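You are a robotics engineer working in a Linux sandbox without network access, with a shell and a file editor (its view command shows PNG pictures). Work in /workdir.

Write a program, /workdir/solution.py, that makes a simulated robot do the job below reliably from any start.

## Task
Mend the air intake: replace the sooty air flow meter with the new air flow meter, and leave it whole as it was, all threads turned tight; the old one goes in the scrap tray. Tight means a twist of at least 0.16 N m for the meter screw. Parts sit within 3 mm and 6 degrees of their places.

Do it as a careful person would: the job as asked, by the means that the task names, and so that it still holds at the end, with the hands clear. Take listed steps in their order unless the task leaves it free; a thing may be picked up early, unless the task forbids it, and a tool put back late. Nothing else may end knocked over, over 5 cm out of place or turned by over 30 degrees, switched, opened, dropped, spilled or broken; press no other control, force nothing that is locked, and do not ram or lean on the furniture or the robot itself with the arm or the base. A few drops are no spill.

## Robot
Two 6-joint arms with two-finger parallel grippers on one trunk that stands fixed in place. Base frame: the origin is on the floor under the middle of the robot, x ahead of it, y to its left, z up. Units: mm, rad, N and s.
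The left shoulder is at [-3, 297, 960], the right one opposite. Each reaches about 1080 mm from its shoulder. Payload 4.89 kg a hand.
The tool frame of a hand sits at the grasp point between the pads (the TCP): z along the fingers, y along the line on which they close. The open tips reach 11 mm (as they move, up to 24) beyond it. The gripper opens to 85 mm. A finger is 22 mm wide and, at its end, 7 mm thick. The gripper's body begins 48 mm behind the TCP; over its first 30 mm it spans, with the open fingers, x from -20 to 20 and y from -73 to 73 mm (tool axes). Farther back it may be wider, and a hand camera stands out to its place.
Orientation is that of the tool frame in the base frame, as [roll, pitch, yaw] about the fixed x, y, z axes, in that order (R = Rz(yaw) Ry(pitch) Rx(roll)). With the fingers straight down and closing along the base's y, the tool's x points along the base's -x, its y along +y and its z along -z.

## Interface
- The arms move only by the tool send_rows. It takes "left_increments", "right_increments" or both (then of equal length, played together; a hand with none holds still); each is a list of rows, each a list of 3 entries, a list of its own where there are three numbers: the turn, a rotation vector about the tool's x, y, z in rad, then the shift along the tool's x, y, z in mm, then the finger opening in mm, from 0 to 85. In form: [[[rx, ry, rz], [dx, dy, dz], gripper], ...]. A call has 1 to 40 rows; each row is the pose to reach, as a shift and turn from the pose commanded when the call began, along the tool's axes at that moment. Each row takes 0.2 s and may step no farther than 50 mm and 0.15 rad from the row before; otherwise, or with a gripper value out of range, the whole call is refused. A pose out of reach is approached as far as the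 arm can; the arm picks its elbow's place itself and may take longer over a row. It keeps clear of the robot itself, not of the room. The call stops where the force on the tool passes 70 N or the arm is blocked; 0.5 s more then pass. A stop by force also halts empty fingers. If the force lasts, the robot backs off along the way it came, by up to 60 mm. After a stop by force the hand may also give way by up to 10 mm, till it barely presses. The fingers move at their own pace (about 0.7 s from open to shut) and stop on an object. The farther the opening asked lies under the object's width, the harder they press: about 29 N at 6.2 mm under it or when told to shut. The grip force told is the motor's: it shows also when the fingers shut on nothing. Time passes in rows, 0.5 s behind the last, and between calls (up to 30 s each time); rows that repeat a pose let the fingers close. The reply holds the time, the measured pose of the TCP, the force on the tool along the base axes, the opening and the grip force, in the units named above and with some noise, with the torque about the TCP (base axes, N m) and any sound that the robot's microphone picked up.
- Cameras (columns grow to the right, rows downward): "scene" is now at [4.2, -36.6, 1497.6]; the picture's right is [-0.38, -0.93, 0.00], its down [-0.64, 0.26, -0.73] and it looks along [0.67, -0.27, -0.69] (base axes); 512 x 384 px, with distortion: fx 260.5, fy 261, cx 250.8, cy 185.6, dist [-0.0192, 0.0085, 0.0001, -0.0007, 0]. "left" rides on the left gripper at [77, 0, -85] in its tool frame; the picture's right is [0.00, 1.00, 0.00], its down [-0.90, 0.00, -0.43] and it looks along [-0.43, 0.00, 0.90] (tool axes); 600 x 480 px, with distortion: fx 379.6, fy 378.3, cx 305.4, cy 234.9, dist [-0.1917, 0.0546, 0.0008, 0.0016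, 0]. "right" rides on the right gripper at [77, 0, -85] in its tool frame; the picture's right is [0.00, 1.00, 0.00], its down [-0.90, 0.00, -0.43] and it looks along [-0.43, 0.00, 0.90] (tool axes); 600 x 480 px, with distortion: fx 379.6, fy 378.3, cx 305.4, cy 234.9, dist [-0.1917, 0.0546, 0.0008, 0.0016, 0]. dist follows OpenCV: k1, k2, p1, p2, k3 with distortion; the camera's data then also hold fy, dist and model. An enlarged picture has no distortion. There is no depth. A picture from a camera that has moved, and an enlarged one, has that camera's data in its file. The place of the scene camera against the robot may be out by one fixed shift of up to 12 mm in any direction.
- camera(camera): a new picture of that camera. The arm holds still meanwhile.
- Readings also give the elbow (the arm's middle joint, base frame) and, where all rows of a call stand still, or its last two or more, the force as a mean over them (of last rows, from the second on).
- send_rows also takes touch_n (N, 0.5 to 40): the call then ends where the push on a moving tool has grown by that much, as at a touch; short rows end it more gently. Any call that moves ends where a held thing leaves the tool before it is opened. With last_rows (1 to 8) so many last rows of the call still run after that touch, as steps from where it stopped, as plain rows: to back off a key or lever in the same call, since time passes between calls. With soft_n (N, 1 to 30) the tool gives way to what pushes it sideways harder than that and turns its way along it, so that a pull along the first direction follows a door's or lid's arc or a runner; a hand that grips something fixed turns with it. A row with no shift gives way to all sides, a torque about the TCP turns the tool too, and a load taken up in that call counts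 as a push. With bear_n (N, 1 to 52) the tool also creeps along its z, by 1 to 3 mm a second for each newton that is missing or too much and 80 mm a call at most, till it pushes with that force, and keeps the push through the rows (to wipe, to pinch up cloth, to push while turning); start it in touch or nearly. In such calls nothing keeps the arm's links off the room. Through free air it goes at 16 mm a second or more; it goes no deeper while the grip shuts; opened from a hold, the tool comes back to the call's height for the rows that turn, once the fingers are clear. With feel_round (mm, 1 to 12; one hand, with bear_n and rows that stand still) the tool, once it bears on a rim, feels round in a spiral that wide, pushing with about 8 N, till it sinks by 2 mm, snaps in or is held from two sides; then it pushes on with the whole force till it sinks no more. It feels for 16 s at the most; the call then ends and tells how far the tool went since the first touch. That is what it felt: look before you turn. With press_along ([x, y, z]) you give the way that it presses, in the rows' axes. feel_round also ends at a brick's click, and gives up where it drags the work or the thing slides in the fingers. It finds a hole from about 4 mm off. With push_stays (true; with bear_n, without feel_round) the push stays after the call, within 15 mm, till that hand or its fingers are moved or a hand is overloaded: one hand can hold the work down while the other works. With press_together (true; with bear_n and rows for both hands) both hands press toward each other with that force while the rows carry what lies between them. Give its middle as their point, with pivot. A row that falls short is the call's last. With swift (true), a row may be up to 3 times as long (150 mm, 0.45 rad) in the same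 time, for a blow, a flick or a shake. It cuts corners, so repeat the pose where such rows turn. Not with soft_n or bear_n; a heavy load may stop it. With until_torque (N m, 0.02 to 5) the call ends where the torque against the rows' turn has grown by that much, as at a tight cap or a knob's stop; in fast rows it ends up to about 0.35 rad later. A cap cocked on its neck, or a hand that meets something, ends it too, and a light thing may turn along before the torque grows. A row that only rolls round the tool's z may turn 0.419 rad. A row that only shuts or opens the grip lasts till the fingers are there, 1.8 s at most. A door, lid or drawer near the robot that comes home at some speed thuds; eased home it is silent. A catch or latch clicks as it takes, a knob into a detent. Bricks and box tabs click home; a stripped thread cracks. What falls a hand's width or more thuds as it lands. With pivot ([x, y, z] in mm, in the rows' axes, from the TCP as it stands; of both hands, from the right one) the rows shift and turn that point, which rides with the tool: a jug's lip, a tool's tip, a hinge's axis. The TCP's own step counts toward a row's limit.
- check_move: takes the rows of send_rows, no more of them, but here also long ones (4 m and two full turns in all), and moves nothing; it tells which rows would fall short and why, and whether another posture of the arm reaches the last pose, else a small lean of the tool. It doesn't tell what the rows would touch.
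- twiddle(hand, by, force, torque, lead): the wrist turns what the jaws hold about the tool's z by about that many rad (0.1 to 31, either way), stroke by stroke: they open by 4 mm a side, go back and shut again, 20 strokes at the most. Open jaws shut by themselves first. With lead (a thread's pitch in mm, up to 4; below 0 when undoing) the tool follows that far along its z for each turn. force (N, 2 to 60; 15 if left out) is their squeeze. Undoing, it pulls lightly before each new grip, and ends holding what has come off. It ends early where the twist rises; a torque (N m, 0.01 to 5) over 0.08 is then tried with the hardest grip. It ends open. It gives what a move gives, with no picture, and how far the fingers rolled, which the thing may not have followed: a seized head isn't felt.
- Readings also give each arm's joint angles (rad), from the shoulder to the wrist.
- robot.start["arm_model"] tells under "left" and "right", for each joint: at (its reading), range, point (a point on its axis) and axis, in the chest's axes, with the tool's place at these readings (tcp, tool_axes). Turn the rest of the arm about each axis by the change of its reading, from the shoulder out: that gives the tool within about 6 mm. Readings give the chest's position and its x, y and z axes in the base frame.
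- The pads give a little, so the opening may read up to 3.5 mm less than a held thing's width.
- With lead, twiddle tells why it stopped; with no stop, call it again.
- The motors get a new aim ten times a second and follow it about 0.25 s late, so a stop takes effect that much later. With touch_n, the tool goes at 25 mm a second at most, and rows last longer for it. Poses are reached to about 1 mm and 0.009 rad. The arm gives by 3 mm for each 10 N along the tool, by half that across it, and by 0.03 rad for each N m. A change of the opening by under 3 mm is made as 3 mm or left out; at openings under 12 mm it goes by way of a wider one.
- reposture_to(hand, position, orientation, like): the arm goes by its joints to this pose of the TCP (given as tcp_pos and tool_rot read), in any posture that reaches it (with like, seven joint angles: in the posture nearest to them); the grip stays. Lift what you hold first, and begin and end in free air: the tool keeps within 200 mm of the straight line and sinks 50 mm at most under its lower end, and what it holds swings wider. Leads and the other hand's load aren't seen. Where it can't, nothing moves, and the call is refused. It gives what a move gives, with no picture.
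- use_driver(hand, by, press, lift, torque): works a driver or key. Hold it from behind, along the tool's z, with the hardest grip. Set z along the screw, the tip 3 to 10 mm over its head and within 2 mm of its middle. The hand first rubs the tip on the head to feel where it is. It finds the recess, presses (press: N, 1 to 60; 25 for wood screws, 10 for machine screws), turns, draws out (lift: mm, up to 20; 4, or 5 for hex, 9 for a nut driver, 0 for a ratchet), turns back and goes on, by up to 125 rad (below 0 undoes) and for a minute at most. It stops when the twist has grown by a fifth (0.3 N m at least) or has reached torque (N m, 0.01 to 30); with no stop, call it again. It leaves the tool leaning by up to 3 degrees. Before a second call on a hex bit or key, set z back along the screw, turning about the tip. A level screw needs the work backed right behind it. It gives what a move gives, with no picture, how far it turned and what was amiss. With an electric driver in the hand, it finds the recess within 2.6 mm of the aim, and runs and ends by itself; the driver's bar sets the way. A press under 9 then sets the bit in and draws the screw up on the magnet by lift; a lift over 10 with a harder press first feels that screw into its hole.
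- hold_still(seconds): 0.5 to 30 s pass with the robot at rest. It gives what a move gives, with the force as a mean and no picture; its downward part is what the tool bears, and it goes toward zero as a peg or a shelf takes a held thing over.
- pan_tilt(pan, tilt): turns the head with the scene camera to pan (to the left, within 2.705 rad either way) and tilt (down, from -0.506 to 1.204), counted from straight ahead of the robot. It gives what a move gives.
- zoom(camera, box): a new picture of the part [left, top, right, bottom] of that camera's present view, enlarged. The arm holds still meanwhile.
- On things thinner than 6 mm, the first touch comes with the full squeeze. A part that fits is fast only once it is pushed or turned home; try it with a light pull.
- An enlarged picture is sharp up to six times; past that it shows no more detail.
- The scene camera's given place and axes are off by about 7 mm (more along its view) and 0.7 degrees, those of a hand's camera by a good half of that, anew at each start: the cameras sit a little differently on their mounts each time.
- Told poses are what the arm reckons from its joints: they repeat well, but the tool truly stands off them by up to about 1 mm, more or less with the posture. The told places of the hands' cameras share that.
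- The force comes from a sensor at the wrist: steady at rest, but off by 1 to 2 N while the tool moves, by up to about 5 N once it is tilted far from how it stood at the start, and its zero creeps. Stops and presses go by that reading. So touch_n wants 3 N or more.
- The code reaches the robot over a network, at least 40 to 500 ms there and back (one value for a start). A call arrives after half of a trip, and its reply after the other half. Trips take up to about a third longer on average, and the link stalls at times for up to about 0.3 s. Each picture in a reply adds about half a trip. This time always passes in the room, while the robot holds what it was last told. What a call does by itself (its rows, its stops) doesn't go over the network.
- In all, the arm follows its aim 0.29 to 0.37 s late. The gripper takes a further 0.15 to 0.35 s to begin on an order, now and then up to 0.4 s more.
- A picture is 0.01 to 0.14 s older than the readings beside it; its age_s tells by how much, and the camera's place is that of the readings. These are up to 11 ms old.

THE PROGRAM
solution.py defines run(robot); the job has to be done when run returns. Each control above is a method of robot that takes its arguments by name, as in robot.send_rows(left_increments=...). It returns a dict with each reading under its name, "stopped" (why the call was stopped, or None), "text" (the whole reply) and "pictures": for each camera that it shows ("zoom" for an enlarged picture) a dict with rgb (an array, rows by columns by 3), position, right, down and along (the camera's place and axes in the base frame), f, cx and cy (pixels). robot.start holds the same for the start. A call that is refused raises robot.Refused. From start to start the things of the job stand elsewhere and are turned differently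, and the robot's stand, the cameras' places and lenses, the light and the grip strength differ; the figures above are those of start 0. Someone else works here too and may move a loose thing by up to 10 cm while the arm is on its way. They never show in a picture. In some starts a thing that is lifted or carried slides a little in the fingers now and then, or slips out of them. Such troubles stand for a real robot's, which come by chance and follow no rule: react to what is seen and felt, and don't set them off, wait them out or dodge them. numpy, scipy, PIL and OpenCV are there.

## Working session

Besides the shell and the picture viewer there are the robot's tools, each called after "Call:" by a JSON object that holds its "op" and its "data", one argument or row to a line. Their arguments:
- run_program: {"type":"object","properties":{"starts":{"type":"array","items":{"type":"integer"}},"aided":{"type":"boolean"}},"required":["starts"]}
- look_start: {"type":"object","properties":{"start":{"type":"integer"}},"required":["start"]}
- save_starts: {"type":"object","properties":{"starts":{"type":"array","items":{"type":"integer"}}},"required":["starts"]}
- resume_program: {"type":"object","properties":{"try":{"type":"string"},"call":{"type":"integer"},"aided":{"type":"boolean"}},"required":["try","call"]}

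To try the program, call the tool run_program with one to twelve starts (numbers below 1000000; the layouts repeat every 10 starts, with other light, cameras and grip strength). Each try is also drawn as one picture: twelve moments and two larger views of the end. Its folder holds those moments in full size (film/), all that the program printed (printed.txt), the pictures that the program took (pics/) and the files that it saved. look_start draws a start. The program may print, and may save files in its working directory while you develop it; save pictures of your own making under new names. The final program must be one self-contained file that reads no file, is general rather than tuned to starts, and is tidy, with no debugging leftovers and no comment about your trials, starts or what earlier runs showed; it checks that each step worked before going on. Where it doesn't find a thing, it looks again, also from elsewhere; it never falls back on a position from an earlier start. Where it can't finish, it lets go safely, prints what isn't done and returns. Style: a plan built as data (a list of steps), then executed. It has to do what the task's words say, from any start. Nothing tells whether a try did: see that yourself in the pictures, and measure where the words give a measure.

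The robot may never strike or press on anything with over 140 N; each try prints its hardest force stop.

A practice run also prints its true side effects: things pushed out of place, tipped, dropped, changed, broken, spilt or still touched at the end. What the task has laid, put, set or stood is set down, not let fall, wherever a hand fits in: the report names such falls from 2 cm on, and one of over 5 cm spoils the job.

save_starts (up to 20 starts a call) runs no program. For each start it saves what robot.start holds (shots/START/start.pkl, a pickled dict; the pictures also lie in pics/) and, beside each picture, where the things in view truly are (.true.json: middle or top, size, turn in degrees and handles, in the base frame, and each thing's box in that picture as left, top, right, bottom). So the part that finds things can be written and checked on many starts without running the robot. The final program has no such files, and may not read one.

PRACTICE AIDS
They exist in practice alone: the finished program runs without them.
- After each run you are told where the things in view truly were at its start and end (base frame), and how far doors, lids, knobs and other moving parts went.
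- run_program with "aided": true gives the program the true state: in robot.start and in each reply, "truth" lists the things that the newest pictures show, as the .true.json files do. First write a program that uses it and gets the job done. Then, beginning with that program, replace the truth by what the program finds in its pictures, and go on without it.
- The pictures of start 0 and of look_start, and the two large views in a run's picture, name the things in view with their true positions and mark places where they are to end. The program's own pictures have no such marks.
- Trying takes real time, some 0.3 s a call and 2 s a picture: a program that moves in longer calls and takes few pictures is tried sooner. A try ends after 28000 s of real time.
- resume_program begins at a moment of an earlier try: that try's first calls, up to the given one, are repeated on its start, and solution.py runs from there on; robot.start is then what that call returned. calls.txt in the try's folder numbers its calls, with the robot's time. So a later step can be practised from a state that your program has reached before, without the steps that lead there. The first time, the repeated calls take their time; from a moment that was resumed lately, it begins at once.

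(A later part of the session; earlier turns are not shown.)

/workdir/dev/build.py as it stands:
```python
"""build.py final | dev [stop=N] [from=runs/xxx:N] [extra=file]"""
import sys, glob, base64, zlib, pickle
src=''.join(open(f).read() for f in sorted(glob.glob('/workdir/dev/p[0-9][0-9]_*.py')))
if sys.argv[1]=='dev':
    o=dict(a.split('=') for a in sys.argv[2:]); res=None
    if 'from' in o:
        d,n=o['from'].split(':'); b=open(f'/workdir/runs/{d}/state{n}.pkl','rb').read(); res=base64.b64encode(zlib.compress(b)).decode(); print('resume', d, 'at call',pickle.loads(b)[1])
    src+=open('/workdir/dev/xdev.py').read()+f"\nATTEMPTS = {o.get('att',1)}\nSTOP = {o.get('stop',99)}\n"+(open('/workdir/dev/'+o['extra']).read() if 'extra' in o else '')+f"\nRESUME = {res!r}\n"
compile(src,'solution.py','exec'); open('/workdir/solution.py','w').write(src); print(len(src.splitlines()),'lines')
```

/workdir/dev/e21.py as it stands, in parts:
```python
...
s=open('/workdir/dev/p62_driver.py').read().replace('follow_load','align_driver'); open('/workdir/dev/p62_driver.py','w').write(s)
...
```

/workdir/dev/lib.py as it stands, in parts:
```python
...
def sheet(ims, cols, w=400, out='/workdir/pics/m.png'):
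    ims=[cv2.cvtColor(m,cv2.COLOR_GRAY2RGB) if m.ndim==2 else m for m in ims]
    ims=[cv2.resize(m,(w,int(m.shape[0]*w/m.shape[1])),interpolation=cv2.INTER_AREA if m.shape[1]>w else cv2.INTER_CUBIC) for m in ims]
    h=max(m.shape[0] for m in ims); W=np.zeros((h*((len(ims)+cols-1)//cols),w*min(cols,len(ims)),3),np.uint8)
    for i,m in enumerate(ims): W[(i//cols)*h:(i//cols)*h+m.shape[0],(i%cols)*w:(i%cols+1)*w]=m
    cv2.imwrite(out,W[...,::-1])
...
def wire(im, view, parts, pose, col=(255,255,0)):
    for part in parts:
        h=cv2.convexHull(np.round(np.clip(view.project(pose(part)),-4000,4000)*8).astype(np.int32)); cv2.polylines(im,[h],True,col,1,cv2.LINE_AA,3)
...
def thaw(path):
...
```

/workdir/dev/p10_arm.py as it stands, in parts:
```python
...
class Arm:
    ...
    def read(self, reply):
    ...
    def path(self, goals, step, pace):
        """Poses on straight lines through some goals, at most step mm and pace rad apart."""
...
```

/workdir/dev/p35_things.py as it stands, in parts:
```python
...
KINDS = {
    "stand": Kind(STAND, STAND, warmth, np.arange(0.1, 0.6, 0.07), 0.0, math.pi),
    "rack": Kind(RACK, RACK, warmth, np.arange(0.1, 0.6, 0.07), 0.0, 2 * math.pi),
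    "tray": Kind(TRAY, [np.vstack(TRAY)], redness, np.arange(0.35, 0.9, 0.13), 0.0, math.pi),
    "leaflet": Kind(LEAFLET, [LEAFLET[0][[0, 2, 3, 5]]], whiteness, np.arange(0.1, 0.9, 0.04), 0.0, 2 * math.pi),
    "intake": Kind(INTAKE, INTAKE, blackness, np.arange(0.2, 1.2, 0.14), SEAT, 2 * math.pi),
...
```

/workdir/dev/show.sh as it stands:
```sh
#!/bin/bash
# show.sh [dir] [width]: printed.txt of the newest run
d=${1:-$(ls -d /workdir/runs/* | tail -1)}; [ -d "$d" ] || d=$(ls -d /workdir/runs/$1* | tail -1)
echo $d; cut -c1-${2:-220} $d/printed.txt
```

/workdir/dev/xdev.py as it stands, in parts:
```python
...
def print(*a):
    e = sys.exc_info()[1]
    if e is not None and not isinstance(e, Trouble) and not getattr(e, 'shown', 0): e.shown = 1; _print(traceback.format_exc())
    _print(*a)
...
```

View /workdir/pics/m.png

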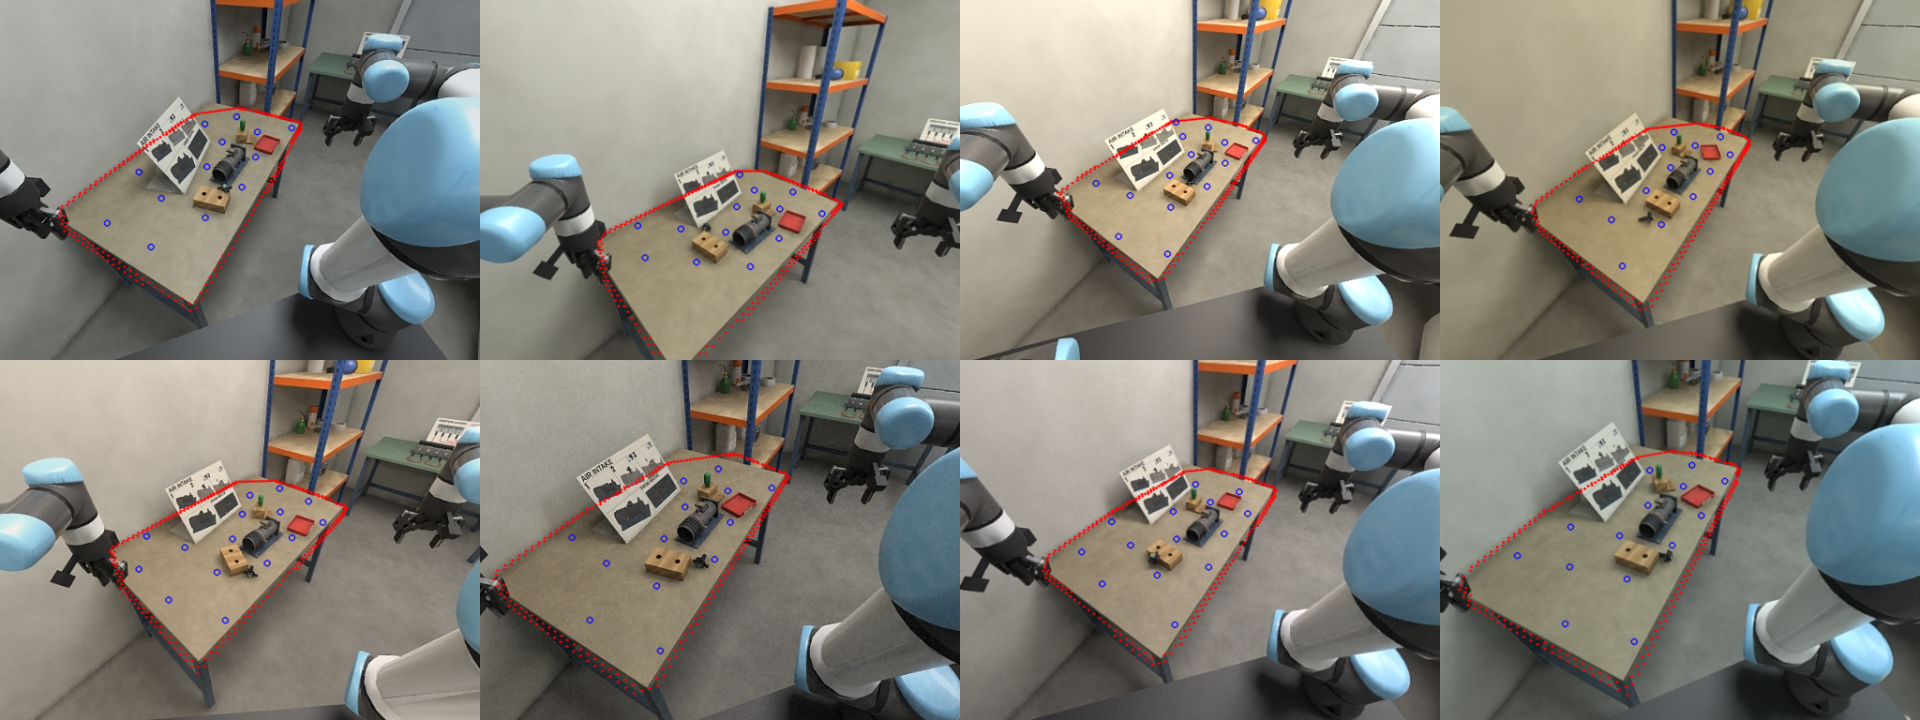

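```bash
cd /workdir/dev; cat > t33.py <<'E'
exec(open('/workdir/dev/lib.py').read())
ims=[]
import os
for d in sorted(glob.glob('/workdir/runs/03[2-7]_start*')):
    r=d.split('/')[-1]
    if not os.path.exists(d+'/state2.pkl'): continue
    job=thaw(r+'/state2.pkl'); s=job.sight
    print(r,[k for k in ('intake','leaflet','tray','driver','rack') if k not in job.room])
    v=s.overview; im=v.rgb.copy()
    for k in ('intake','leaflet','tray','driver','rack','stand'):
        if k in job.room: wire(im,v,KINDS[k].parts,job.room[k])
    ims.append(im)
sheet(ims,4,480)
E
python3 t33.py
```

```text
032_start50 []
032_start52 []
032_start53 []
032_start57 []
032_start58 []
032_start59 []
037_start60 []
037_start62 []
037_start64 []
037_start66 []
037_start67 []
```

View /workdir/pics/m.png

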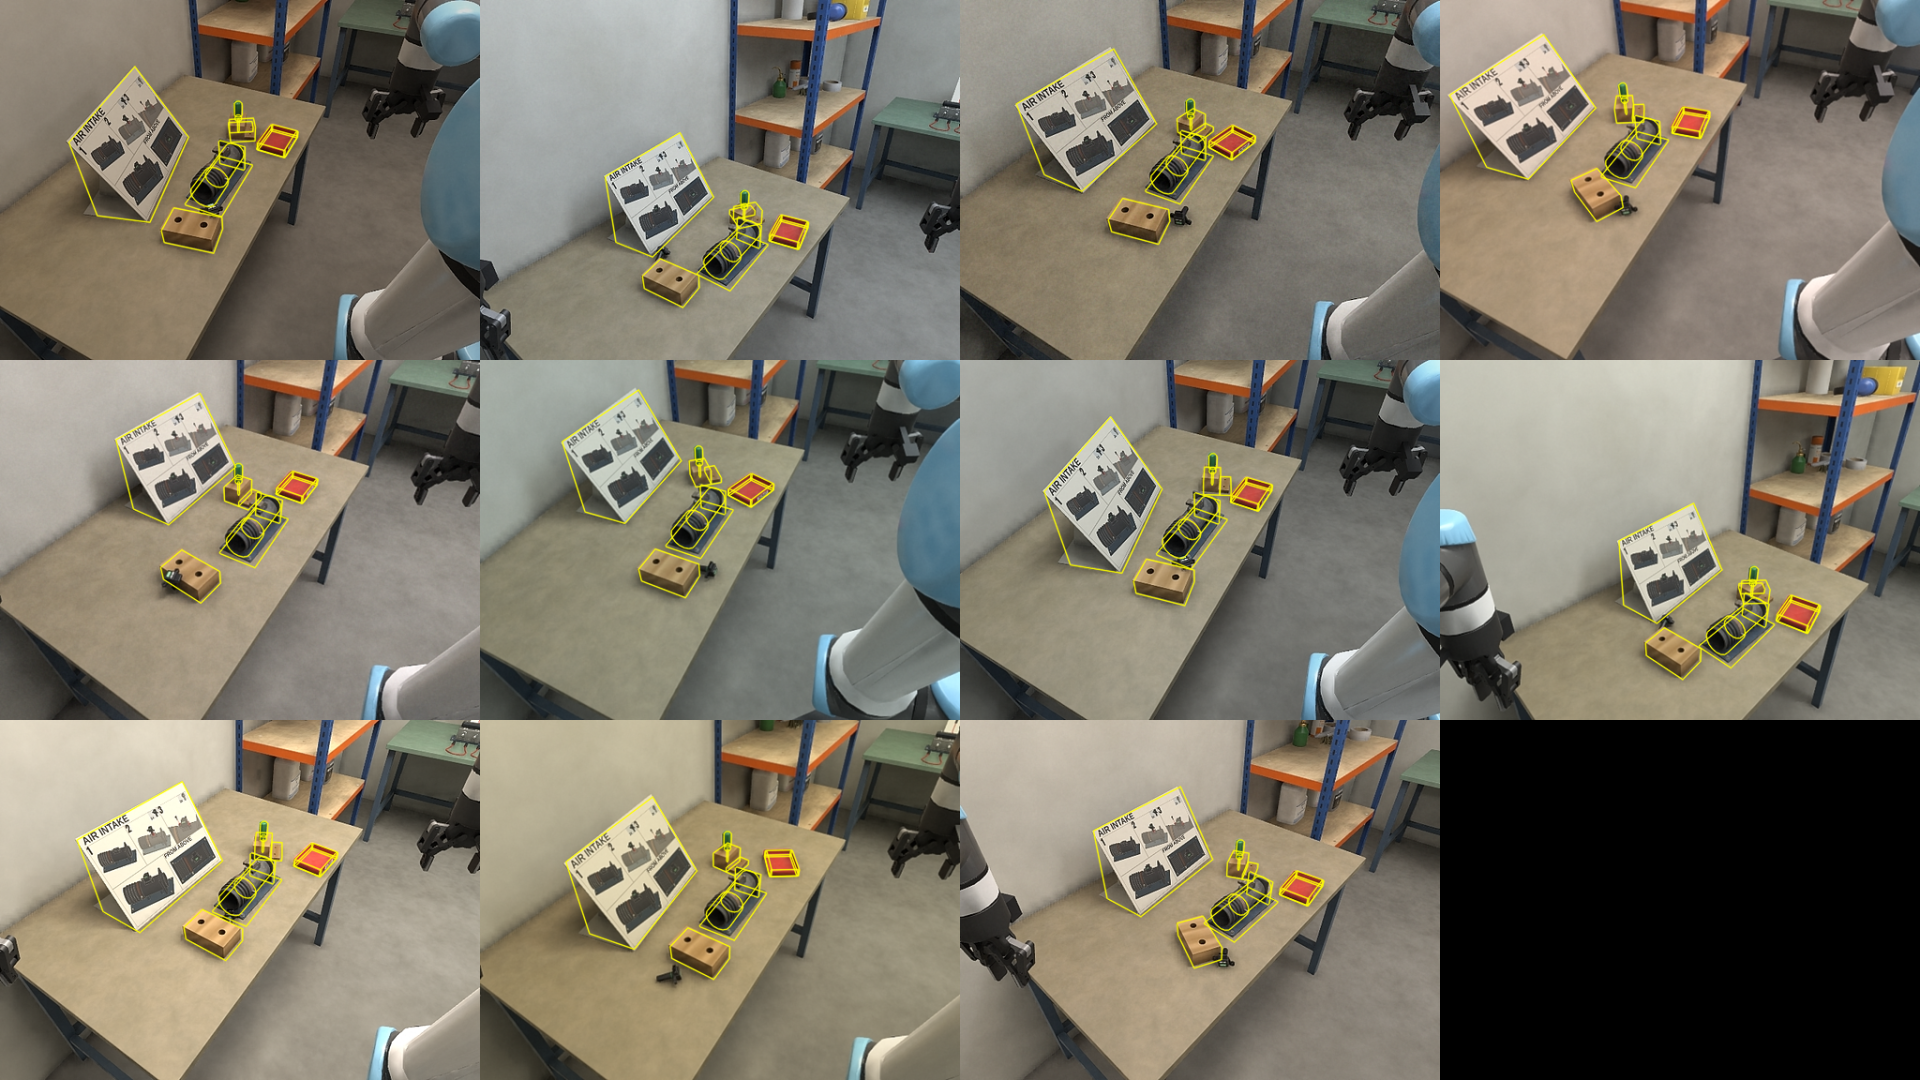

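```bash
cd /workdir/dev; python3 build.py dev att=10; nproc
```

```text
2380 lines
2
```

Call:
{"op": "run_program", "data": {
  "starts": [62,67,71,72,73,75,77,78]
}}

```text
start 62: the program ran to its end; ended at 2332 s after 1854 calls; force stops 0; side effects: driver stand was pushed out of place; meter driver is still touched; picture: runs/038_start62/film.png
truly, at the start (base frame, mm): new air flow meter middle [893.0, 50.0, 755.0], turned -134.0 degrees; meter screw middle [893.0, -223.0, 837.0], turned -45.0 degrees; sooty air flow meter middle [887.0, -195.0, 822.0], turned -45.0 degrees; scrap tray top [966.0, -405.0, 744.0], turned -33.0 degrees; meter stand middle [772.0, 24.0, 765.0], turned -38.0 degrees
truly, at the end (base frame, mm): new air flow meter middle [887.0, -194.0, 842.0], turned -51.0 degrees; sooty air flow meter middle [967.0, -405.0, 758.0], turned 60.0 degrees; scrap tray top [966.0, -405.0, 744.0], turned -33.0 degrees; green screwdriver middle [653.0, 203.0, 868.0], turned -11.0 degrees; meter stand middle [773.0, 24.0, 765.0], turned -38.0 degrees; scrap tray middle [966.0, -405.0, 752.0], turned -33.0 degrees; tool stand middle [1007.0, -180.0, 770.0], turned 45.0 degrees
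.07, 0.13, 0.11, 0.11, 0.08, 0.17, 0.14, 0.06, 0.05, 0.19, 0.19, 0.03, 0.04, 0.0, 0.0, 0.0, 0.0, 0.0, 0.0, 0.07, 0.03, 0.04, 0.05, 0.09, 0.11]
[1854 2332.1] find_near RAISED the new meter is not to be found
[1854 2332.1]      shares [0.0, 0.0, 0.0, 0.0, 0.0, 0.0, 0.0, 0.0, 0.0, 0.02, 0.0, 0.0, 0.04, 0.05, 0.09, 0.05, 0.03, 0.04, 0.05, 0.04, 0.03, 0.03, 0.06, 0.05, 0.0, 0.0, 0.0, 0.02, 0.0, 0.0, 0.03, 0.08, 0.06, 0.09, 0.01, 0.07, 0.06, 0.03, 0.06, 0.05, 0.08, 0.07, 0.15, 0.1, 0.14, 0.14, 0.1, 0.08, 0.12, 0.08, 0.14, 0.12, 0.09, 0.07, 0.13, 0.11, 0.11, 0.08, 0.17, 0.14, 0.06, 0.05, 0.19, 0.19, 0.03, 0.04, 0.0, 0.0, 0.0, 0.0, 0.0, 0.0, 0.07, 0.03, 0.04, 0.05, 0.09, 0.11]
push the new meter home: the new meter is not to be found
[1854 2332.1] FAILED push the new meter home
[1854 2332.1] end
.................................................................................................................................................................................................................................................................................................................................................................................................................................................................................................................................................................................................................................................................................................................................................................................................................................................................................................................................................................................................................................................................................................................................................................................................................................................................................................................................................................................................................................................................................................................................................................................................................................................................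...................................................................................................

start 67: the program ran to its end; ended at 1484 s after 1045 calls; force stops 0; side effects: none; picture: runs/038_start67/film.png
truly, at the start (base frame, mm): new air flow meter middle [667.0, -104.0, 757.0], turned -103.0 degrees; meter screw middle [870.0, -177.0, 837.0], turned -45.0 degrees; sooty air flow meter middle [887.0, -194.0, 822.0], turned -45.0 degrees; scrap tray top [973.0, -417.0, 744.0], turned -37.0 degrees; meter stand middle [726.0, -33.0, 765.0], turned -72.0 degrees
truly, at the end (base frame, mm): new air flow meter middle [887.0, -194.0, 822.0], turned -45.0 degrees; meter screw middle [870.0, -177.0, 838.0], turned -129.0 degrees; meter screw middle [893.0, -223.0, 838.0], turned -104.0 degrees; sooty air flow meter middle [974.0, -415.0, 758.0], turned 60.0 degrees; scrap tray top [973.0, -417.0, 744.0], turned -37.0 degrees
)  
[1029 1458.9] still_stands [rack] -> True  
[1030 1458.9] see_handle [] -> P([70.97  0.45 87.66] y-141.1 t135.7)  
[1033 1468.0]      stop: stopped in row 32 (right hand): the force on the tool changed by as much as was asked; the commanded pose now lies on the row's line, as far along as the tool g
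[1033 1468.0] feel [P([1097.81 -210.49  849.39] y-164.4 t135.0), 5.00, 2.50] -> 8.71 r p=[1097.3 -211.2  858.1] f=[ 1.5 -1.   1.6] m=[0.02 0.17 0.09] w=30.8 q5=-0.17 
[1034 1469.4]   grip [44.80] -> 44.80 r p=[1097.3 -211.2  858. ] f=[ 0.9 -0.8  0.9] m=[0.01 0.24 0.08] w=44.8 q5=-0.17 
[1035 1471.2] let_go [] -> None  
[1041 1476.5] find_near [driver] -> P([1107.59 -207.79  745.99] y-14.1 t0.1)  
[1041 1476.5]      shares [0.93]
[1041 1476.5] ==== 16 take the hands clear
[1045 1484.3] end
....................................................................................................................................................................................................................................................................................................................................................................................................................................................................................................................................................................................................................................................................................................................................................................................................................................................................................................................................................................................................................................................................................................................................................................................................................................................................................................................................................................................................................................................................................................................................................................................................................................................................................................................................................................

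start 71: the program ran to its end; ended at 3142 s after 2364 calls; force stops 0; side effects: meter driver is still touched; picture: runs/038_start71/film.png
truly, at the start (base frame, mm): new air flow meter middle [713.0, -68.0, 776.0], turned -2.0 degrees; meter screw middle [799.0, -248.0, 837.0], turned -45.0 degrees; meter screw middle [822.0, -294.0, 837.0], turned -45.0 degrees; sooty air flow meter middle [816.0, -265.0, 822.0], turned -45.0 degrees; scrap tray top [931.0, -511.0, 744.0], turned -71.0 degrees; meter stand middle [663.0, -60.0, 765.0], turned -20.0 degrees
truly, at the end (base frame, mm): new air flow meter middle [816.0, -265.0, 836.0], turned -48.0 degrees; meter screw middle [800.0, -247.0, 851.0], turned -140.0 degrees; meter screw middle [820.0, -295.0, 852.0], turned -174.0 degrees; sooty air flow meter middle [932.0, -509.0, 758.0], turned 30.0 degrees; scrap tray top [931.0, -511.0, 744.0], turned -71.0 degrees; green screwdriver middle [522.0, 129.0, 867.0], turned 57.0 degrees; meter stand middle [662.0, -60.0, 765.0], turned -20.0 degrees; scrap tray middle [931.0, -511.0, 752.0], turned -71.0 degrees; tool stand middle [1034.0, -350.0, 770.0], turned -49.0 degrees
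41.8]      shares [0.15, 0.13, 0.13, 0.14, 0.16, 0.17, 0.0, 0.0, 0.0, 0.0, 0.0, 0.0, 0.0, 0.0, 0.0, 0.0, 0.0, 0.0, 0.0, 0.0, 0.02, 0.0, 0.0, 0.0, 0.11, 0.09, 0.12, 0.1, 0.1, 0.1, 0.05, 0.06, 0.09, 0.08, 0.07, 0.07, 0.0, 0.0, 0.0, 0.0, 0.0, 0.0, 0.09, 0.05, 0.06, 0.07, 0.06, 0.1, 0.09, 0.04, 0.09, 0.1, 0.04, 0.07, 0.0, 0.0, 0.0, 0.0, 0.0, 0.0, 0.0, 0.0, 0.0, 0.0, 0.0, 0.0, 0.0, 0.0, 0.0, 0.0, 0.0, 0.0, 0.02, 0.01, 0.03, 0.01, 0.02, 0.02, 0.14, 0.11, 0.15, 0.12, 0.12, 0.11, 0.23, 0.21, 0.31, 0.23, 0.2, 0.21, 0.21, 0.24, 0.16, 0.11, 0.16, 0.1, 0.0, 0.0, 0.0, 0.0, 0.0, 0.0, 0.12, 0.09, 0.01, 0.02, 0.07, 0.06, 0.1, 0.06, 0.07, 0.06, 0.06, 0.04, 0.0, 0.0, 0.0, 0.0, 0.0, 0.0]
push the new meter home: the new meter is not to be found
[2364 3141.8] FAILED push the new meter home
[2364 3141.8] end
.................................................................................................................................................................................................................................................................................................................................................................................................................................................................................................................................................................................................................................................................................................................................................................................................................................................................................................................................................................................................................................................................................................................................................................................................................................................................................................................................................................................................................................................................................................................................................................................................................................................................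...................................................................................................

start 72: the program ran to its end; ended at 1113 s after 691 calls; force stops 0; side effects: none; picture: runs/038_start72/film.png
truly, at the start (base frame, mm): new air flow meter middle [893.0, 50.0, 755.0], turned -134.0 degrees; meter screw middle [870.0, -177.0, 837.0], turned -45.0 degrees; meter screw middle [893.0, -223.0, 837.0], turned -45.0 degrees; sooty air flow meter middle [887.0, -195.0, 822.0], turned -45.0 degrees; scrap tray top [966.0, -405.0, 744.0], turned -33.0 degrees; meter stand middle [772.0, 24.0, 765.0], turned -38.0 degrees
truly, at the end (base frame, mm): new air flow meter middle [887.0, -194.0, 822.0], turned -45.0 degrees; meter screw middle [870.0, -177.0, 838.0], turned 174.0 degrees; meter screw middle [893.0, -223.0, 838.0], turned 76.0 degrees; sooty air flow meter middle [966.0, -404.0, 758.0], turned 60.0 degrees; scrap tray top [966.0, -405.0, 744.0], turned -33.0 degrees
  
[ 675 1084.8] still_stands [rack] -> True  
[ 676 1084.8] see_handle [] -> P([47.41 -0.12 95.69] y-179.9 t150.7)  
[ 679 1094.5]      stop: stopped in row 32 (right hand): the force on the tool changed by as much as was asked; the commanded pose now lies on the row's line, as far along as the tool g
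[ 679 1094.5] feel [P([1061.87 -261.07  845.36] y-163.5 t150.0), 5.00, 2.50] -> 7.55 r p=[1062.5 -260.5  852.9] f=[0.2 0.5 2.2] m=[-0.1   0.02  0.  ] w=26.8 q5=-0.26 
[ 680 1096.0]   grip [40.80] -> 40.80 r p=[1062.5 -260.6  852.9] f=[-0.6  0.3  1.8] m=[-0.1   0.03  0.  ] w=40.8 q5=-0.26 
[ 681 1098.0] let_go [] -> None  
[ 687 1104.8] find_near [driver] -> P([1067.69 -258.87  746.6 ] y18.3 t0.3)  
[ 687 1104.8]      shares [0.9]
[ 687 1104.8] ==== 16 take the hands clear
[ 691 1112.7] end
....................................................................................................................................................................................................................................................................................................................................................................................................................................................................................................................................................................................................................................................................................................................................................................................................................................................................................................................................................................................................................................................................................................................................................................................................................................................................................................................................................................................................................................................................................................................................................................................................................................................................................................................................................................

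start 73: the program ran to its end; ended at 1062 s after 481 calls; force stops 0; side effects: none; picture: runs/038_start73/film.png
truly, at the start (base frame, mm): new air flow meter middle [646.0, -178.0, 757.0], turned -123.0 degrees; meter screw middle [858.0, -258.0, 837.0], turned -45.0 degrees; sooty air flow meter middle [851.0, -230.0, 822.0], turned -45.0 degrees; scrap tray top [923.0, -430.0, 744.0], turned -59.0 degrees; meter stand middle [653.0, -57.0, 765.0], turned -34.0 degrees
truly, at the end (base frame, mm): new air flow meter middle [851.0, -230.0, 822.0], turned -45.0 degrees; meter screw middle [834.0, -212.0, 838.0], turned -128.0 degrees; meter screw middle [858.0, -258.0, 838.0], turned -129.0 degrees; sooty air flow meter middle [923.0, -432.0, 758.0], turned 30.0 degrees; scrap tray top [923.0, -430.0, 744.0], turned -59.0 degrees
0.0)  
[ 465 1031.7] still_stands [rack] -> True  
[ 466 1031.7] see_handle [] -> P([31.85 -0.57 98.49] y179.8 t160.0)  
[ 469 1041.8]      stop: stopped in row 32 (right hand): the force on the tool changed by as much as was asked; the commanded pose now lies on the row's line, as far along as the tool g
[ 469 1041.8] feel [P([1036.7  -312.77  841.49] y-165.5 t160.0), 5.00, 2.50] -> 6.81 r p=[1037.  -312.4  848.3] f=[ 1.2 -0.2  1.3] m=[0.03 0.17 0.02] w=27.5 q5=-0.29 
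[ 470 1043.4]   grip [41.50] -> 41.60 r p=[1037.  -312.4  848.3] f=[ 1.1 -0.1  0.8] m=[0.02 0.22 0.02] w=41.6 q5=-0.29 
[ 471 1045.4] let_go [] -> None  
[ 477 1052.6] find_near [driver] -> P([1040.5  -311.29  745.67] y17.7 t0.0)  
[ 477 1052.6]      shares [0.9]
[ 477 1052.6] ==== 16 take the hands clear
[ 481 1061.4] end
....................................................................................................................................................................................................................................................................................................................................................................................................................................................................................................................................................................................................................................................................................................................................................................................................................................................................................................................................................................................................................................................................................................................................................................................................................................................................................................................................................................................................................................................................................................................................................................................................................................................................................................................................................................

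start 75: the program ran to its end; ended at 839 s after 469 calls; force stops 0; side effects: none; picture: runs/038_start75/film.png
truly, at the start (base frame, mm): new air flow meter middle [517.0, -116.0, 757.0], turned -26.0 degrees; meter screw middle [799.0, -248.0, 837.0], turned -45.0 degrees; sooty air flow meter middle [816.0, -265.0, 822.0], turned -45.0 degrees; scrap tray top [902.0, -478.0, 744.0], turned -45.0 degrees; meter stand middle [626.0, -110.0, 765.0], turned -45.0 degrees
truly, at the end (base frame, mm): new air flow meter middle [816.0, -265.0, 822.0], turned -45.0 degrees; meter screw middle [799.0, -248.0, 837.0], turned -116.0 degrees; meter screw middle [822.0, -294.0, 838.0], turned -133.0 degrees; sooty air flow meter middle [901.0, -479.0, 758.0], turned 60.0 degrees; scrap tray top [902.0, -478.0, 744.0], turned -45.0 degrees
0.0)  
[ 452  814.5] still_stands [rack] -> True  
[ 453  814.5] see_handle [] -> P([22.17  0.28 99.99] y-179.9 t166.1)  
[ 456  822.5]      stop: stopped in row 31 (right hand): the force on the tool changed by as much as was asked; the commanded pose now lies on the row's line, as far along as the tool g
[ 456  822.5] feel [P([1007.61 -365.29  838.6 ] y151.9 t165.0), 5.00, 2.50] -> 8.51 r p=[1008.  -365.6  847.1] f=[1.2 0.9 1.4] m=[-0.08  0.16 -0.03] w=27.3 q5=0.43 
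[ 457  823.5]   grip [41.50] -> 42.10 r p=[1008.  -365.6  847. ] f=[0.8 1.  0.9] m=[-0.11  0.12 -0.03] w=42.1 q5=0.43 
[ 458  825.1] let_go [] -> None  
[ 464  830.9] find_near [driver] -> P([1010.67 -367.14  745.06] y-26.4 t0.2)  
[ 464  830.9]      shares [0.83]
[ 464  830.9] ==== 16 take the hands clear
[ 469  838.5] end
....................................................................................................................................................................................................................................................................................................................................................................................................................................................................................................................................................................................................................................................................................................................................................................................................................................................................................................................................................................................................................................................................................................................................................................................................................................................................................................................................................................................................................................................................................................................................................................................................................................................................................................................................................................

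start 77: the program ran to its end; ended at 966 s after 605 calls; force stops 0; side effects: none; picture: runs/038_start77/film.png
truly, at the start (base frame, mm): new air flow meter middle [667.0, -105.0, 757.0], turned -103.0 degrees; sooty air flow meter middle [887.0, -195.0, 822.0], turned -45.0 degrees; scrap tray top [973.0, -417.0, 744.0], turned -37.0 degrees; meter stand middle [726.0, -33.0, 765.0], turned -72.0 degrees
truly, at the end (base frame, mm): new air flow meter middle [887.0, -195.0, 822.0], turned -45.0 degrees; meter screw middle [893.0, -223.0, 838.0], turned -135.0 degrees; sooty air flow meter middle [974.0, -417.0, 758.0], turned 60.0 degrees; scrap tray top [973.0, -417.0, 744.0], turned -37.0 degrees

[ 589  943.8] still_stands [rack] -> True  
[ 590  943.8] see_handle [] -> P([71.36  0.19 88.38] y-141.2 t135.9)  
[ 593  952.5]      stop: stopped in row 33 (right hand): the force on the tool changed by as much as was asked; the commanded pose now lies on the row's line, as far along as the tool g
[ 593  952.5] feel [P([1096.79 -210.74  849.52] y-165.3 t135.0), 5.00, 2.50] -> 7.78 r p=[1096.8 -210.8  857.3] f=[ 0.3 -0.6  1. ] m=[0.   0.04 0.03] w=30.7 q5=-0.16 
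[ 594  953.8]   grip [44.70] -> 44.90 r p=[1096.8 -210.8  857.2] f=[-0.1 -0.3  0. ] m=[-0.02  0.06  0.  ] w=44.9 q5=-0.16 
[ 595  955.6] let_go [] -> None  
[ 601  959.1] find_near [driver] -> P([1106.   -208.16  745.14] y-17.7 t0.2)  
[ 601  959.1]      shares [0.92]
[ 601  959.1] ==== 16 take the hands clear
[ 605  966.4] end
....................................................................................................................................................................................................................................................................................................................................................................................................................................................................................................................................................................................................................................................................................................................................................................................................................................................................................................................................................................................................................................................................................................................................................................................................................................................................................................................................................................................................................................................................................................................................................................................................................................................................................................................................................................

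start 78: the program ran to its end; ended at 1359 s after 745 calls; force stops 0; side effects: meter driver is still touched; picture: runs/038_start78/film.png
truly, at the start (base frame, mm): new air flow meter middle [627.0, 10.0, 776.0], turned 152.0 degrees; meter screw middle [799.0, -248.0, 837.0], turned -45.0 degrees; meter screw middle [822.0, -294.0, 837.0], turned -45.0 degrees; sooty air flow meter middle [816.0, -265.0, 822.0], turned -45.0 degrees; scrap tray top [1005.0, -469.0, 744.0], turned -43.0 degrees; meter stand middle [655.0, -33.0, 765.0], turned -50.0 degrees
truly, at the end (base frame, mm): new air flow meter middle [816.0, -265.0, 822.0], turned -46.0 degrees; sooty air flow meter middle [1008.0, -471.0, 758.0], turned 60.0 degrees; scrap tray top [1005.0, -469.0, 744.0], turned -43.0 degrees; green screwdriver middle [525.0, 167.0, 869.0], turned -122.0 degrees; meter stand middle [655.0, -33.0, 765.0], turned -50.0 degrees; tool stand middle [995.0, -264.0, 770.0], turned -40.0 degrees; scrap tray middle [1005.0, -469.0, 752.0], turned -43.0 degrees; leaflet middle [1123.0, -62.0, 873.0], turned -43.0 degrees
53 1236.7] see_screw [P([ 813.29 -269.14  835.63] y-45.0 t0.0), 0] -> None  
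[ 671 1260.2] see_screw [P([ 813.29 -269.14  835.63] y-45.0 t0.0), 1] -> None  
push the new meter home: a screw is missing from the new meter
[ 672 1262.9] recover [] -> None  
[ 690 1285.8] see_screw [P([ 813.29 -269.14  835.63] y-45.0 t0.0), 0] -> None  
[ 708 1309.4] see_screw [P([ 813.29 -269.14  835.63] y-45.0 t0.0), 1] -> None  
push the new meter home: a screw is missing from the new meter
[ 709 1312.2] recover [] -> None  
[ 727 1335.1] see_screw [P([ 813.29 -269.14  835.63] y-45.0 t0.0), 0] -> None  
[ 745 1358.7] see_screw [P([ 813.29 -269.14  835.63] y-45.0 t0.0), 1] -> None  
push the new meter home: a screw is missing from the new meter
[ 745 1358.7] FAILED push the new meter home
[ 745 1358.7] end
..............................................................................................................................................................................................................................................................................................................................................................................................................................................................................................................................................................................................................................................................................................................................................................................................................................................................................................................................................................................................................................................................................................................................................................................................................................................................................................................................................................................................................................................................................................................................................................................................................................................................................................................................................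......................
```

```bash
cd /workdir/dev; for s in 62 71 78; do echo "#### $s"; ./show.sh 038_start$s 230 | grep -v "shares" | sed -n '/==== 12/,$p' | head -32; done
```

```text
#### 62
[ 453  623.0] ==== 12 push the new meter home
[ 459  633.9] find_near [new meter] -> P([751.3   -4.53 789.52] y-60.1 t0.0)  
[ 459  633.9] choose_grasp  -> G(w40.0 z[-0.  0. -1.] y[0. 1. 0.])  
[ 462  635.9]   still_there [new meter] -> True  
[ 463  639.2]   feel [P([757.37  -1.05 815.71] y119.9 t180.0), 6.00, 5.00] -> 0.10 r p=[757.3  -1.3 815.8] f=[ 0.6  0.4 -0.4] m=[-0.06  0.09  0.02] w=54.0 q5=1.43 
[ 464  640.5]   grip [0.00] -> 40.00 r p=[757.3  -1.3 815.8] f=[ 0.5  0.6 -0.1] m=[-0.11  0.09  0.02] w=40.0 q5=1.43 
[ 464  640.5] take [new meter, G(w40.0 z[-0.  0. -1.] y[0. 1. 0.])] -> None  
[ 465  644.0] feel [P([757.34  -1.16 880.75] y119.9 t179.9), 15.00, 5.00] -> -0.35 r p=[757.1  -1.4 881.1] f=[ 0.3  0.5 -1.1] m=[-0.06  0.05 -0.01] w=40.0 q5=1.43 
[ 468  650.2] feel [P([ 889.07 -193.05  896.8 ] y134.9 t180.0), 6.00, 2.00] -> -0.00 r p=[ 889.6 -192.7  896.8] f=[ 0.3  0.3 -1. ] m=[-0.03  0.04  0.02] w=40.0 q5=0.90 
[ 469  655.8]      stop: stopped in row 23 (right hand): the force on the tool changed by as much as was asked; the commanded pose now lies on the row's line, as far along as the tool g
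[ 469  655.8]      SOUND: heard: snap
[ 469  655.8] feel [P([ 889.07 -193.05  851.8 ] y134.9 t180.0), 24.00, 2.00] -> 13.81 r p=[ 889.5 -192.8  865.6] f=[ 0.1 -0.2  2.2] m=[0.06 0.11 0.02] w=40.0 q5=0.90 
push the new meter home: the new meter does not go home
[ 471  659.8]        stop: stopped in row 6 (right hand): the force on the tool changed by as much as was asked; the commanded pose now lies on the row's line, as far along as the tool go
[ 471  659.8]   feel [P([ 889.5 -192.8  915.6] y134.8 t179.9), 25.00, 5.00] -> 32.50 r p=[ 889.4 -192.5  883.1] f=[-4.4 -0.2 12.6] m=[-0.04  0.42  0.  ] w=40.0 q5=0.90 
[ 471  659.8] recover [] -> None  
[ 473  661.8]    stop: stopped in row 5 (right hand): the held thing left the tool; the commanded pose is now the measured one
[ 473  661.8]    SOUND: heard: thud
push the new meter home: the new meter slipped out of the fingers
[ 475  665.2]   grip [14.00] -> 14.00 r p=[ 820.5 -113.3  878.4] f=[ 0.8  0.3 -1.1] m=[-0.04  0.12  0.01] w=14.0 q5=0.57 
[ 475  665.2] recover [] -> None  
[ 671  890.4]   find_loose RAISED the new meter is not to be found
[ 671  890.4] find_near RAISED the new meter is not to be found
push the new meter home: the new meter is not to be found
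[ 672  892.9] recover [] -> None  
[ 881 1136.0]   find_loose RAISED the new meter is not to be found
[ 881 1136.0] find_near RAISED the new meter is not to be found
push the new meter home: the new meter is not to be found
[ 882 1138.5] recover [] -> None  
[1043 1341.5]   find_loose RAISED the new meter is not to be found
[1043 1341.5] find_near RAISED the new meter is not to be found
push the new meter home: the new meter is not to be found
#### 71
[ 283  484.0] ==== 12 push the new meter home
[ 289  493.1] find_near [new meter] -> P([650.88 -94.53 790.88] y-60.2 t0.0)  
[ 289  493.1] choose_grasp  -> G(w40.0 z[-0.  0. -1.] y[0. 1. 0.])  
[ 292  495.0]   still_there [new meter] -> True  
[ 293  498.1]   feel [P([656.95 -91.05 817.06] y119.8 t180.0), 6.00, 5.00] -> 0.04 r p=[657.1 -91.3 817.1] f=[-0.3 -0.1  0.6] m=[ 0.01 -0.06 -0.01] w=53.8 q5=1.36 
[ 294  500.0]   grip [0.00] -> 40.00 r p=[657.2 -91.3 817.3] f=[-0.3 -0.3  0.6] m=[ 0.04 -0.04 -0.02] w=40.0 q5=1.36 
[ 294  500.0] take [new meter, G(w40.0 z[-0.  0. -1.] y[0. 1. 0.])] -> None  
[ 295  503.5] feel [P([657.04 -91.16 882.13] y119.7 t179.9), 15.00, 5.00] -> 0.63 r p=[656.8 -91.7 881.5] f=[-0.2 -0.3 -0.8] m=[ 0.04 -0.03 -0.03] w=40.0 q5=1.36 
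[ 298  509.6] feel [P([ 818.39 -264.13  898.1 ] y135.1 t180.0), 6.00, 2.00] -> 0.60 r p=[ 818.8 -264.4  898.7] f=[-0.6 -0.7  0.7] m=[-0.13  0.   -0.01] w=40.0 q5=0.81 
[ 299  514.9]      stop: stopped in row 23 (right hand): the force on the tool changed by as much as was asked; the commanded pose now lies on the row's line, as far along as the tool g
[ 299  514.9]      SOUND: heard: snap
[ 299  514.9] feel [P([ 818.39 -264.13  853.1 ] y135.1 t180.0), 24.00, 2.00] -> 15.30 r p=[ 818.8 -264.3  868.4] f=[-0.8 -1.   2.7] m=[-0.01 -0.07 -0.03] w=40.0 q5=0.82 
push the new meter home: the new meter does not go home
[ 301  518.6]        stop: stopped in row 5 (right hand): the force on the tool changed by as much as was asked; the commanded pose now lies on the row's line, as far along as the tool go
[ 301  518.6]   feel [P([ 818.8 -264.3  918.4] y134.9 t179.4), 25.00, 5.00] -> 43.10 r p=[ 818.4 -264.5  875.3] f=[-1.  -0.2 -1.5] m=[-0.02  0.09 -0.01] w=40.0 q5=0.81 
[ 301  518.6] recover [] -> None  
[ 303  520.5]    stop: stopped in row 5 (right hand): the held thing left the tool; the commanded pose is now the measured one
push the new meter home: the new meter slipped out of the fingers
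[ 305  523.9]   grip [14.00] -> 14.10 r p=[ 738.6 -189.9  889.9] f=[-0.3 -0.1  0.1] m=[ 0.02 -0.04 -0.03] w=14.1 q5=0.51 
[ 305  523.9] recover [] -> None  
[ 564  846.1]   find_loose RAISED the new meter is not to be found
[ 564  846.1] find_near RAISED the new meter is not to be found
push the new meter home: the new meter is not to be found
[ 565  848.8] recover [] -> None  
[ 840 1195.9]   find_loose RAISED the new meter is not to be found
[ 840 1195.9] find_near RAISED the new meter is not to be found
push the new meter home: the new meter is not to be found
[ 841 1198.6] recover [] -> None  
[1152 1593.0]   find_loose RAISED the new meter is not to be found
[1152 1593.0] find_near RAISED the new meter is not to be found
push the new meter home: the new meter is not to be found
[1153 1595.6] recover [] -> None  
#### 78
[ 439  874.4] ==== 12 push the new meter home
[ 445  885.9] find_near [new meter] -> P([628.37 -57.39 790.63] y119.3 t0.0)  
[ 445  885.9] choose_grasp  -> G(w40.0 z[-0.  0. -1.] y[0. 1. 0.])  
[ 448  892.4]   still_there [new meter] -> True  
[ 449  896.0]   feel [P([622.26 -60.81 816.81] y-60.7 t180.0), 6.00, 5.00] -> -0.31 r p=[622.4 -60.9 816.5] f=[ 0.1 -0.2 -0.2] m=[0.04 0.01 0.01] w=53.6 q5=-1.71 
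[ 450  898.4]   grip [0.00] -> 40.00 r p=[622.5 -60.9 816.8] f=[0.1 0.3 0.3] m=[0.   0.   0.03] w=40.0 q5=-1.72 
[ 450  898.4] take [new meter, G(w40.0 z[-0.  0. -1.] y[0. 1. 0.])] -> None  
[ 451  902.0] feel [P([622.35 -60.85 881.75] y-60.7 t179.9), 15.00, 5.00] -> 0.05 r p=[622.5 -60.8 881.7] f=[ 0.8  0.5 -0.6] m=[-0.04  0.12 -0.01] w=40.0 q5=-1.72 
[ 454  911.5] feel [P([ 818.14 -264.08  897.5 ] y135.0 t180.0), 6.00, 2.00] -> 0.10 r p=[ 818.2 -263.9  897.6] f=[0.1 0.4 0. ] m=[-0.02  0.    0.02] w=40.0 q5=0.81 
[ 455  917.3]      stop: stopped in row 23 (right hand): the force on the tool changed by as much as was asked; the commanded pose now lies on the row's line, as far along as the tool g
[ 455  917.3]      SOUND: heard: snap
[ 455  917.3] feel [P([ 818.14 -264.08  852.5 ] y135.0 t180.0), 24.00, 2.00] -> 11.70 r p=[ 818.1 -263.1  864.2] f=[-2.8  1.1  3.4] m=[0.  0.1 0. ] w=40.0 q5=0.81 
push the new meter home: the new meter does not go home
[ 457  921.6]        stop: stopped in row 6 (right hand): the force on the tool changed by as much as was asked; the commanded pose now lies on the row's line, as far along as the tool go
[ 457  921.6]   feel [P([ 818.1 -263.1  914.2] y135.2 t179.7), 25.00, 5.00] -> 44.20 r p=[ 817.6 -263.5  870. ] f=[ 0.   1.5 -1.6] m=[0.04 0.03 0.  ] w=40.0 q5=0.81 
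[ 457  921.6] recover [] -> None  
[ 459  926.3]    SOUND: heard: pop
[ 460  926.3] inspect_meter [] -> True  
[ 464  936.0] feel [P([ 811.13 -257.29  905.94] y135.0 t175.2), 6.00, 2.00] -> -0.26 r p=[ 811.  -256.7  905.7] f=[0.3 0.2 0.1] m=[0.   0.04 0.03] w=40.0 q5=0.80 
[ 465  939.7]      stop: stopped in row 14 (right hand): the force on the tool changed by as much as was asked; the commanded pose now lies on the row's line, as far along as the tool g
[ 465  939.7] feel [P([ 811.13 -257.29  860.94] y135.0 t175.2), 24.00, 2.00] -> 31.97 r p=[ 811.3 -256.2  892.9] f=[ 0.2  0.5 -0.4] m=[-0.03  0.04  0.02] w=40.0 q5=0.81 
push the new meter home: the new meter does not go home
[ 467  945.0]   feel [P([ 811.3 -256.2  942.9] y135.1 t175.7), 25.00, 5.00] -> -0.58 r p=[ 811.  -257.2  943.5] f=[ 0.6  0.7 -0.7] m=[-0.07  0.11  0.03] w=40.0 q5=0.80 
[ 467  945.0] recover [] -> None  
[ 470  950.0] inspect_meter [] -> True  
[ 474  959.7] feel [P([ 815.7  -261.66  909.61] y135.0 t162.4), 6.00, 2.00] -> 1.41 r p=[ 816.  -261.6  911. ] f=[0.1 1.5 4.2] m=[-0.21  0.1   0.1 ] w=40.0 q5=0.72 
[ 475  962.2]      stop: stopped in row 8 (right hand): the force on the tool changed by as much as was asked; the commanded pose now lies on the row's line, as far along as the tool go
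[ 475  962.2] feel [P([ 815.7  -261.66  864.61] y135.0 t162.4), 24.00, 2.00] -> 46.09 r p=[ 815.8 -261.2  910.7] f=[-0.3  1.7  1.7] m=[-0.06  0.06  0.08] w=40.0 q5=0.73 
push the new meter home: the new meter does not go home
[ 477  967.4]   feel [P([ 815.8 -261.2  960.7] y134.9 t162.4), 25.00, 5.00] -> 0.80 r p=[ 815.7 -261.8  959.9] f=[0.5 0.4 0.4] m=[-0.02  0.08  0.07] w=40.0 q5=0.73 
[ 477  967.4] recover [] -> None  
[ 479  971.2]    stop: stopped in row 13 (right hand): the held thing left the tool; the commanded pose is now the measured one
```

```bash
cd /workdir/runs; grep -h -B1 "24.00, 2.00" 03[2-8]_start*/printed.txt | grep -v "^--" | cut -c1-200 | grep -v "stop:" ; grep -c "" 038_start62/calls.txt; sed -n '467,474p' 038_start62/calls.txt | cut -c1-400
```

```text
[ 222  561.9]      SOUND: heard: snap
[ 222  561.9] feel [P([ 853.43 -227.83  853.3 ] y134.9 t180.0), 24.00, 2.00] -> 9.40 r p=[ 853.3 -227.6  862.7] f=[-3.6 -1.  16.1] m=[0.04 0.21 0.  ] w=40.1 q5=0.85 
[ 211  504.0]      SOUND: heard: snap
[ 211  504.0] feel [P([ 817.87 -264.19  852.6 ] y-45.1 t180.0), 24.00, 2.00] -> 9.30 r p=[ 818.1 -264.4  861.9] f=[-3.  -0.5 18.2] m=[-0.02  0.2  -0.1 ] w=40.0 q5=-2.33 
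[ 375  864.5]      SOUND: heard: snap
[ 375  864.5] feel [P([ 817.76 -264.07  852.1 ] y135.1 t180.0), 24.00, 2.00] -> 9.10 r p=[ 817.7 -263.9  861.2] f=[-3.1 -0.5 18.4] m=[-0.03  0.25  0.01] w=40.2 q5=0.82 
[ 318  581.7]      SOUND: heard: snap
[ 318  581.7] feel [P([ 818.   -262.72  851.5 ] y134.9 t180.0), 24.00, 2.00] -> 9.20 r p=[ 817.6 -262.7  860.7] f=[-3.8  1.1 18.7] m=[-0.38  0.1  -0.04] w=40.0 q5=0.82 
[ 330  607.9]      SOUND: heard: snap
[ 330  607.9] feel [P([ 852.98 -227.89  851.9 ] y135.0 t180.0), 24.00, 2.00] -> 9.22 r p=[ 853.4 -227.1  861.1] f=[-3.  -0.4 17.1] m=[0.03 0.3  0.01] w=40.0 q5=0.86 
[ 318  589.6]      SOUND: heard: snap
[ 318  589.6] feel [P([ 816.62 -263.74  853.5 ] y-45.0 t180.0), 24.00, 2.00] -> 9.70 r p=[ 817.4 -264.2  863.2] f=[ 1.2 -1.3 17. ] m=[0.01 0.29 0.02] w=40.0 q5=-2.33 
[ 469  655.8]      SOUND: heard: snap
[ 469  655.8] feel [P([ 889.07 -193.05  851.8 ] y134.9 t180.0), 24.00, 2.00] -> 13.81 r p=[ 889.5 -192.8  865.6] f=[ 0.1 -0.2  2.2] m=[0.06 0.11 0.02] w=40.0 q5=0.90 
[ 846 1114.4]      SOUND: heard: snap
[ 846 1114.4] feel [P([ 889.25 -192.76  852.2 ] y135.0 t180.0), 24.00, 2.00] -> 9.30 r p=[ 889.  -192.5  861.5] f=[-1.5 -0.4 17.3] m=[0.   0.34 0.01] w=40.0 q5=0.90 
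[ 299  514.9]      SOUND: heard: snap
[ 299  514.9] feel [P([ 818.39 -264.13  853.1 ] y135.1 t180.0), 24.00, 2.00] -> 15.30 r p=[ 818.8 -264.3  868.4] f=[-0.8 -1.   2.7] m=[-0.01 -0.07 -0.03] w=40.0 q5=0.82 
[ 413  707.6]      SOUND: heard: snap
[ 413  707.6] feel [P([ 888.01 -192.8   853.7 ] y134.9 t180.0), 24.00, 2.00] -> 9.10 r p=[ 888.2 -193.2  862.8] f=[-2.3 -0.5 15.8] m=[-0.13  0.21  0.03] w=40.0 q5=0.90 
[ 321  679.1]      SOUND: heard: snap
[ 321  679.1] feel [P([ 853.64 -228.44  852.6 ] y134.9 t180.0), 24.00, 2.00] -> 9.10 r p=[ 853.4 -228.1  861.7] f=[-3.   0.1 16.7] m=[-0.08  0.27 -0.02] w=40.0 q5=0.86 
[ 301  502.9]      SOUND: heard: snap
[ 301  502.9] feel [P([ 818.31 -264.    853.1 ] y-45.0 t180.0), 24.00, 2.00] -> 8.00 r p=[ 818.3 -263.8  861.1] f=[-3.4 -0.2 16.8] m=[-0.1   0.05  0.  ] w=40.0 q5=-2.33 
[ 351  606.7]      SOUND: heard: snap
[ 351  606.7] feel [P([ 888.72 -193.47  852.6 ] y134.9 t180.0), 24.00, 2.00] -> 9.09 r p=[ 888.4 -192.8  861.7] f=[-2.8  3.1 16. ] m=[-0.08  0.12 -0.01] w=40.1 q5=0.90 
[ 455  917.3]      SOUND: heard: snap
[ 455  917.3] feel [P([ 818.14 -264.08  852.5 ] y135.0 t180.0), 24.00, 2.00] -> 11.70 r p=[ 818.1 -263.1  864.2] f=[-2.8  1.1  3.4] m=[0.  0.1 0. ] w=40.0 q5=0.81 
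[ 465  939.7] feel [P([ 811.13 -257.29  860.94] y135.0 t175.2), 24.00, 2.00] -> 31.97 r p=[ 811.3 -256.2  892.9] f=[ 0.2  0.5 -0.4] m=[-0.03  0.04  0.02] w=40.0 q5=0.81 
[ 475  962.2] feel [P([ 815.7  -261.66  864.61] y135.0 t162.4), 24.00, 2.00] -> 46.09 r p=[ 815.8 -261.2  910.7] f=[-0.3  1.7  1.7] m=[-0.06  0.06  0.08] w=40.0 q5=0.73 
[ 521 1059.9]      SOUND: heard: snap
[ 521 1059.9] feel [P([ 818.37 -264.31  852.6 ] y135.0 t180.0), 24.00, 2.00] -> 10.81 r p=[ 818.3 -263.3  863.4] f=[-7.5  3.1 21.9] m=[-0.34  0.37 -0.08] w=40.0 q5=0.82 
1854
467 647.3 s send_rows
468 650.2 s send_rows
469 655.8 s send_rows
470 657.9 s hold_still
471 659.8 s send_rows
472 660.0 s check_move
473 661.8 s send_rows
474 663.9 s hold_still
```

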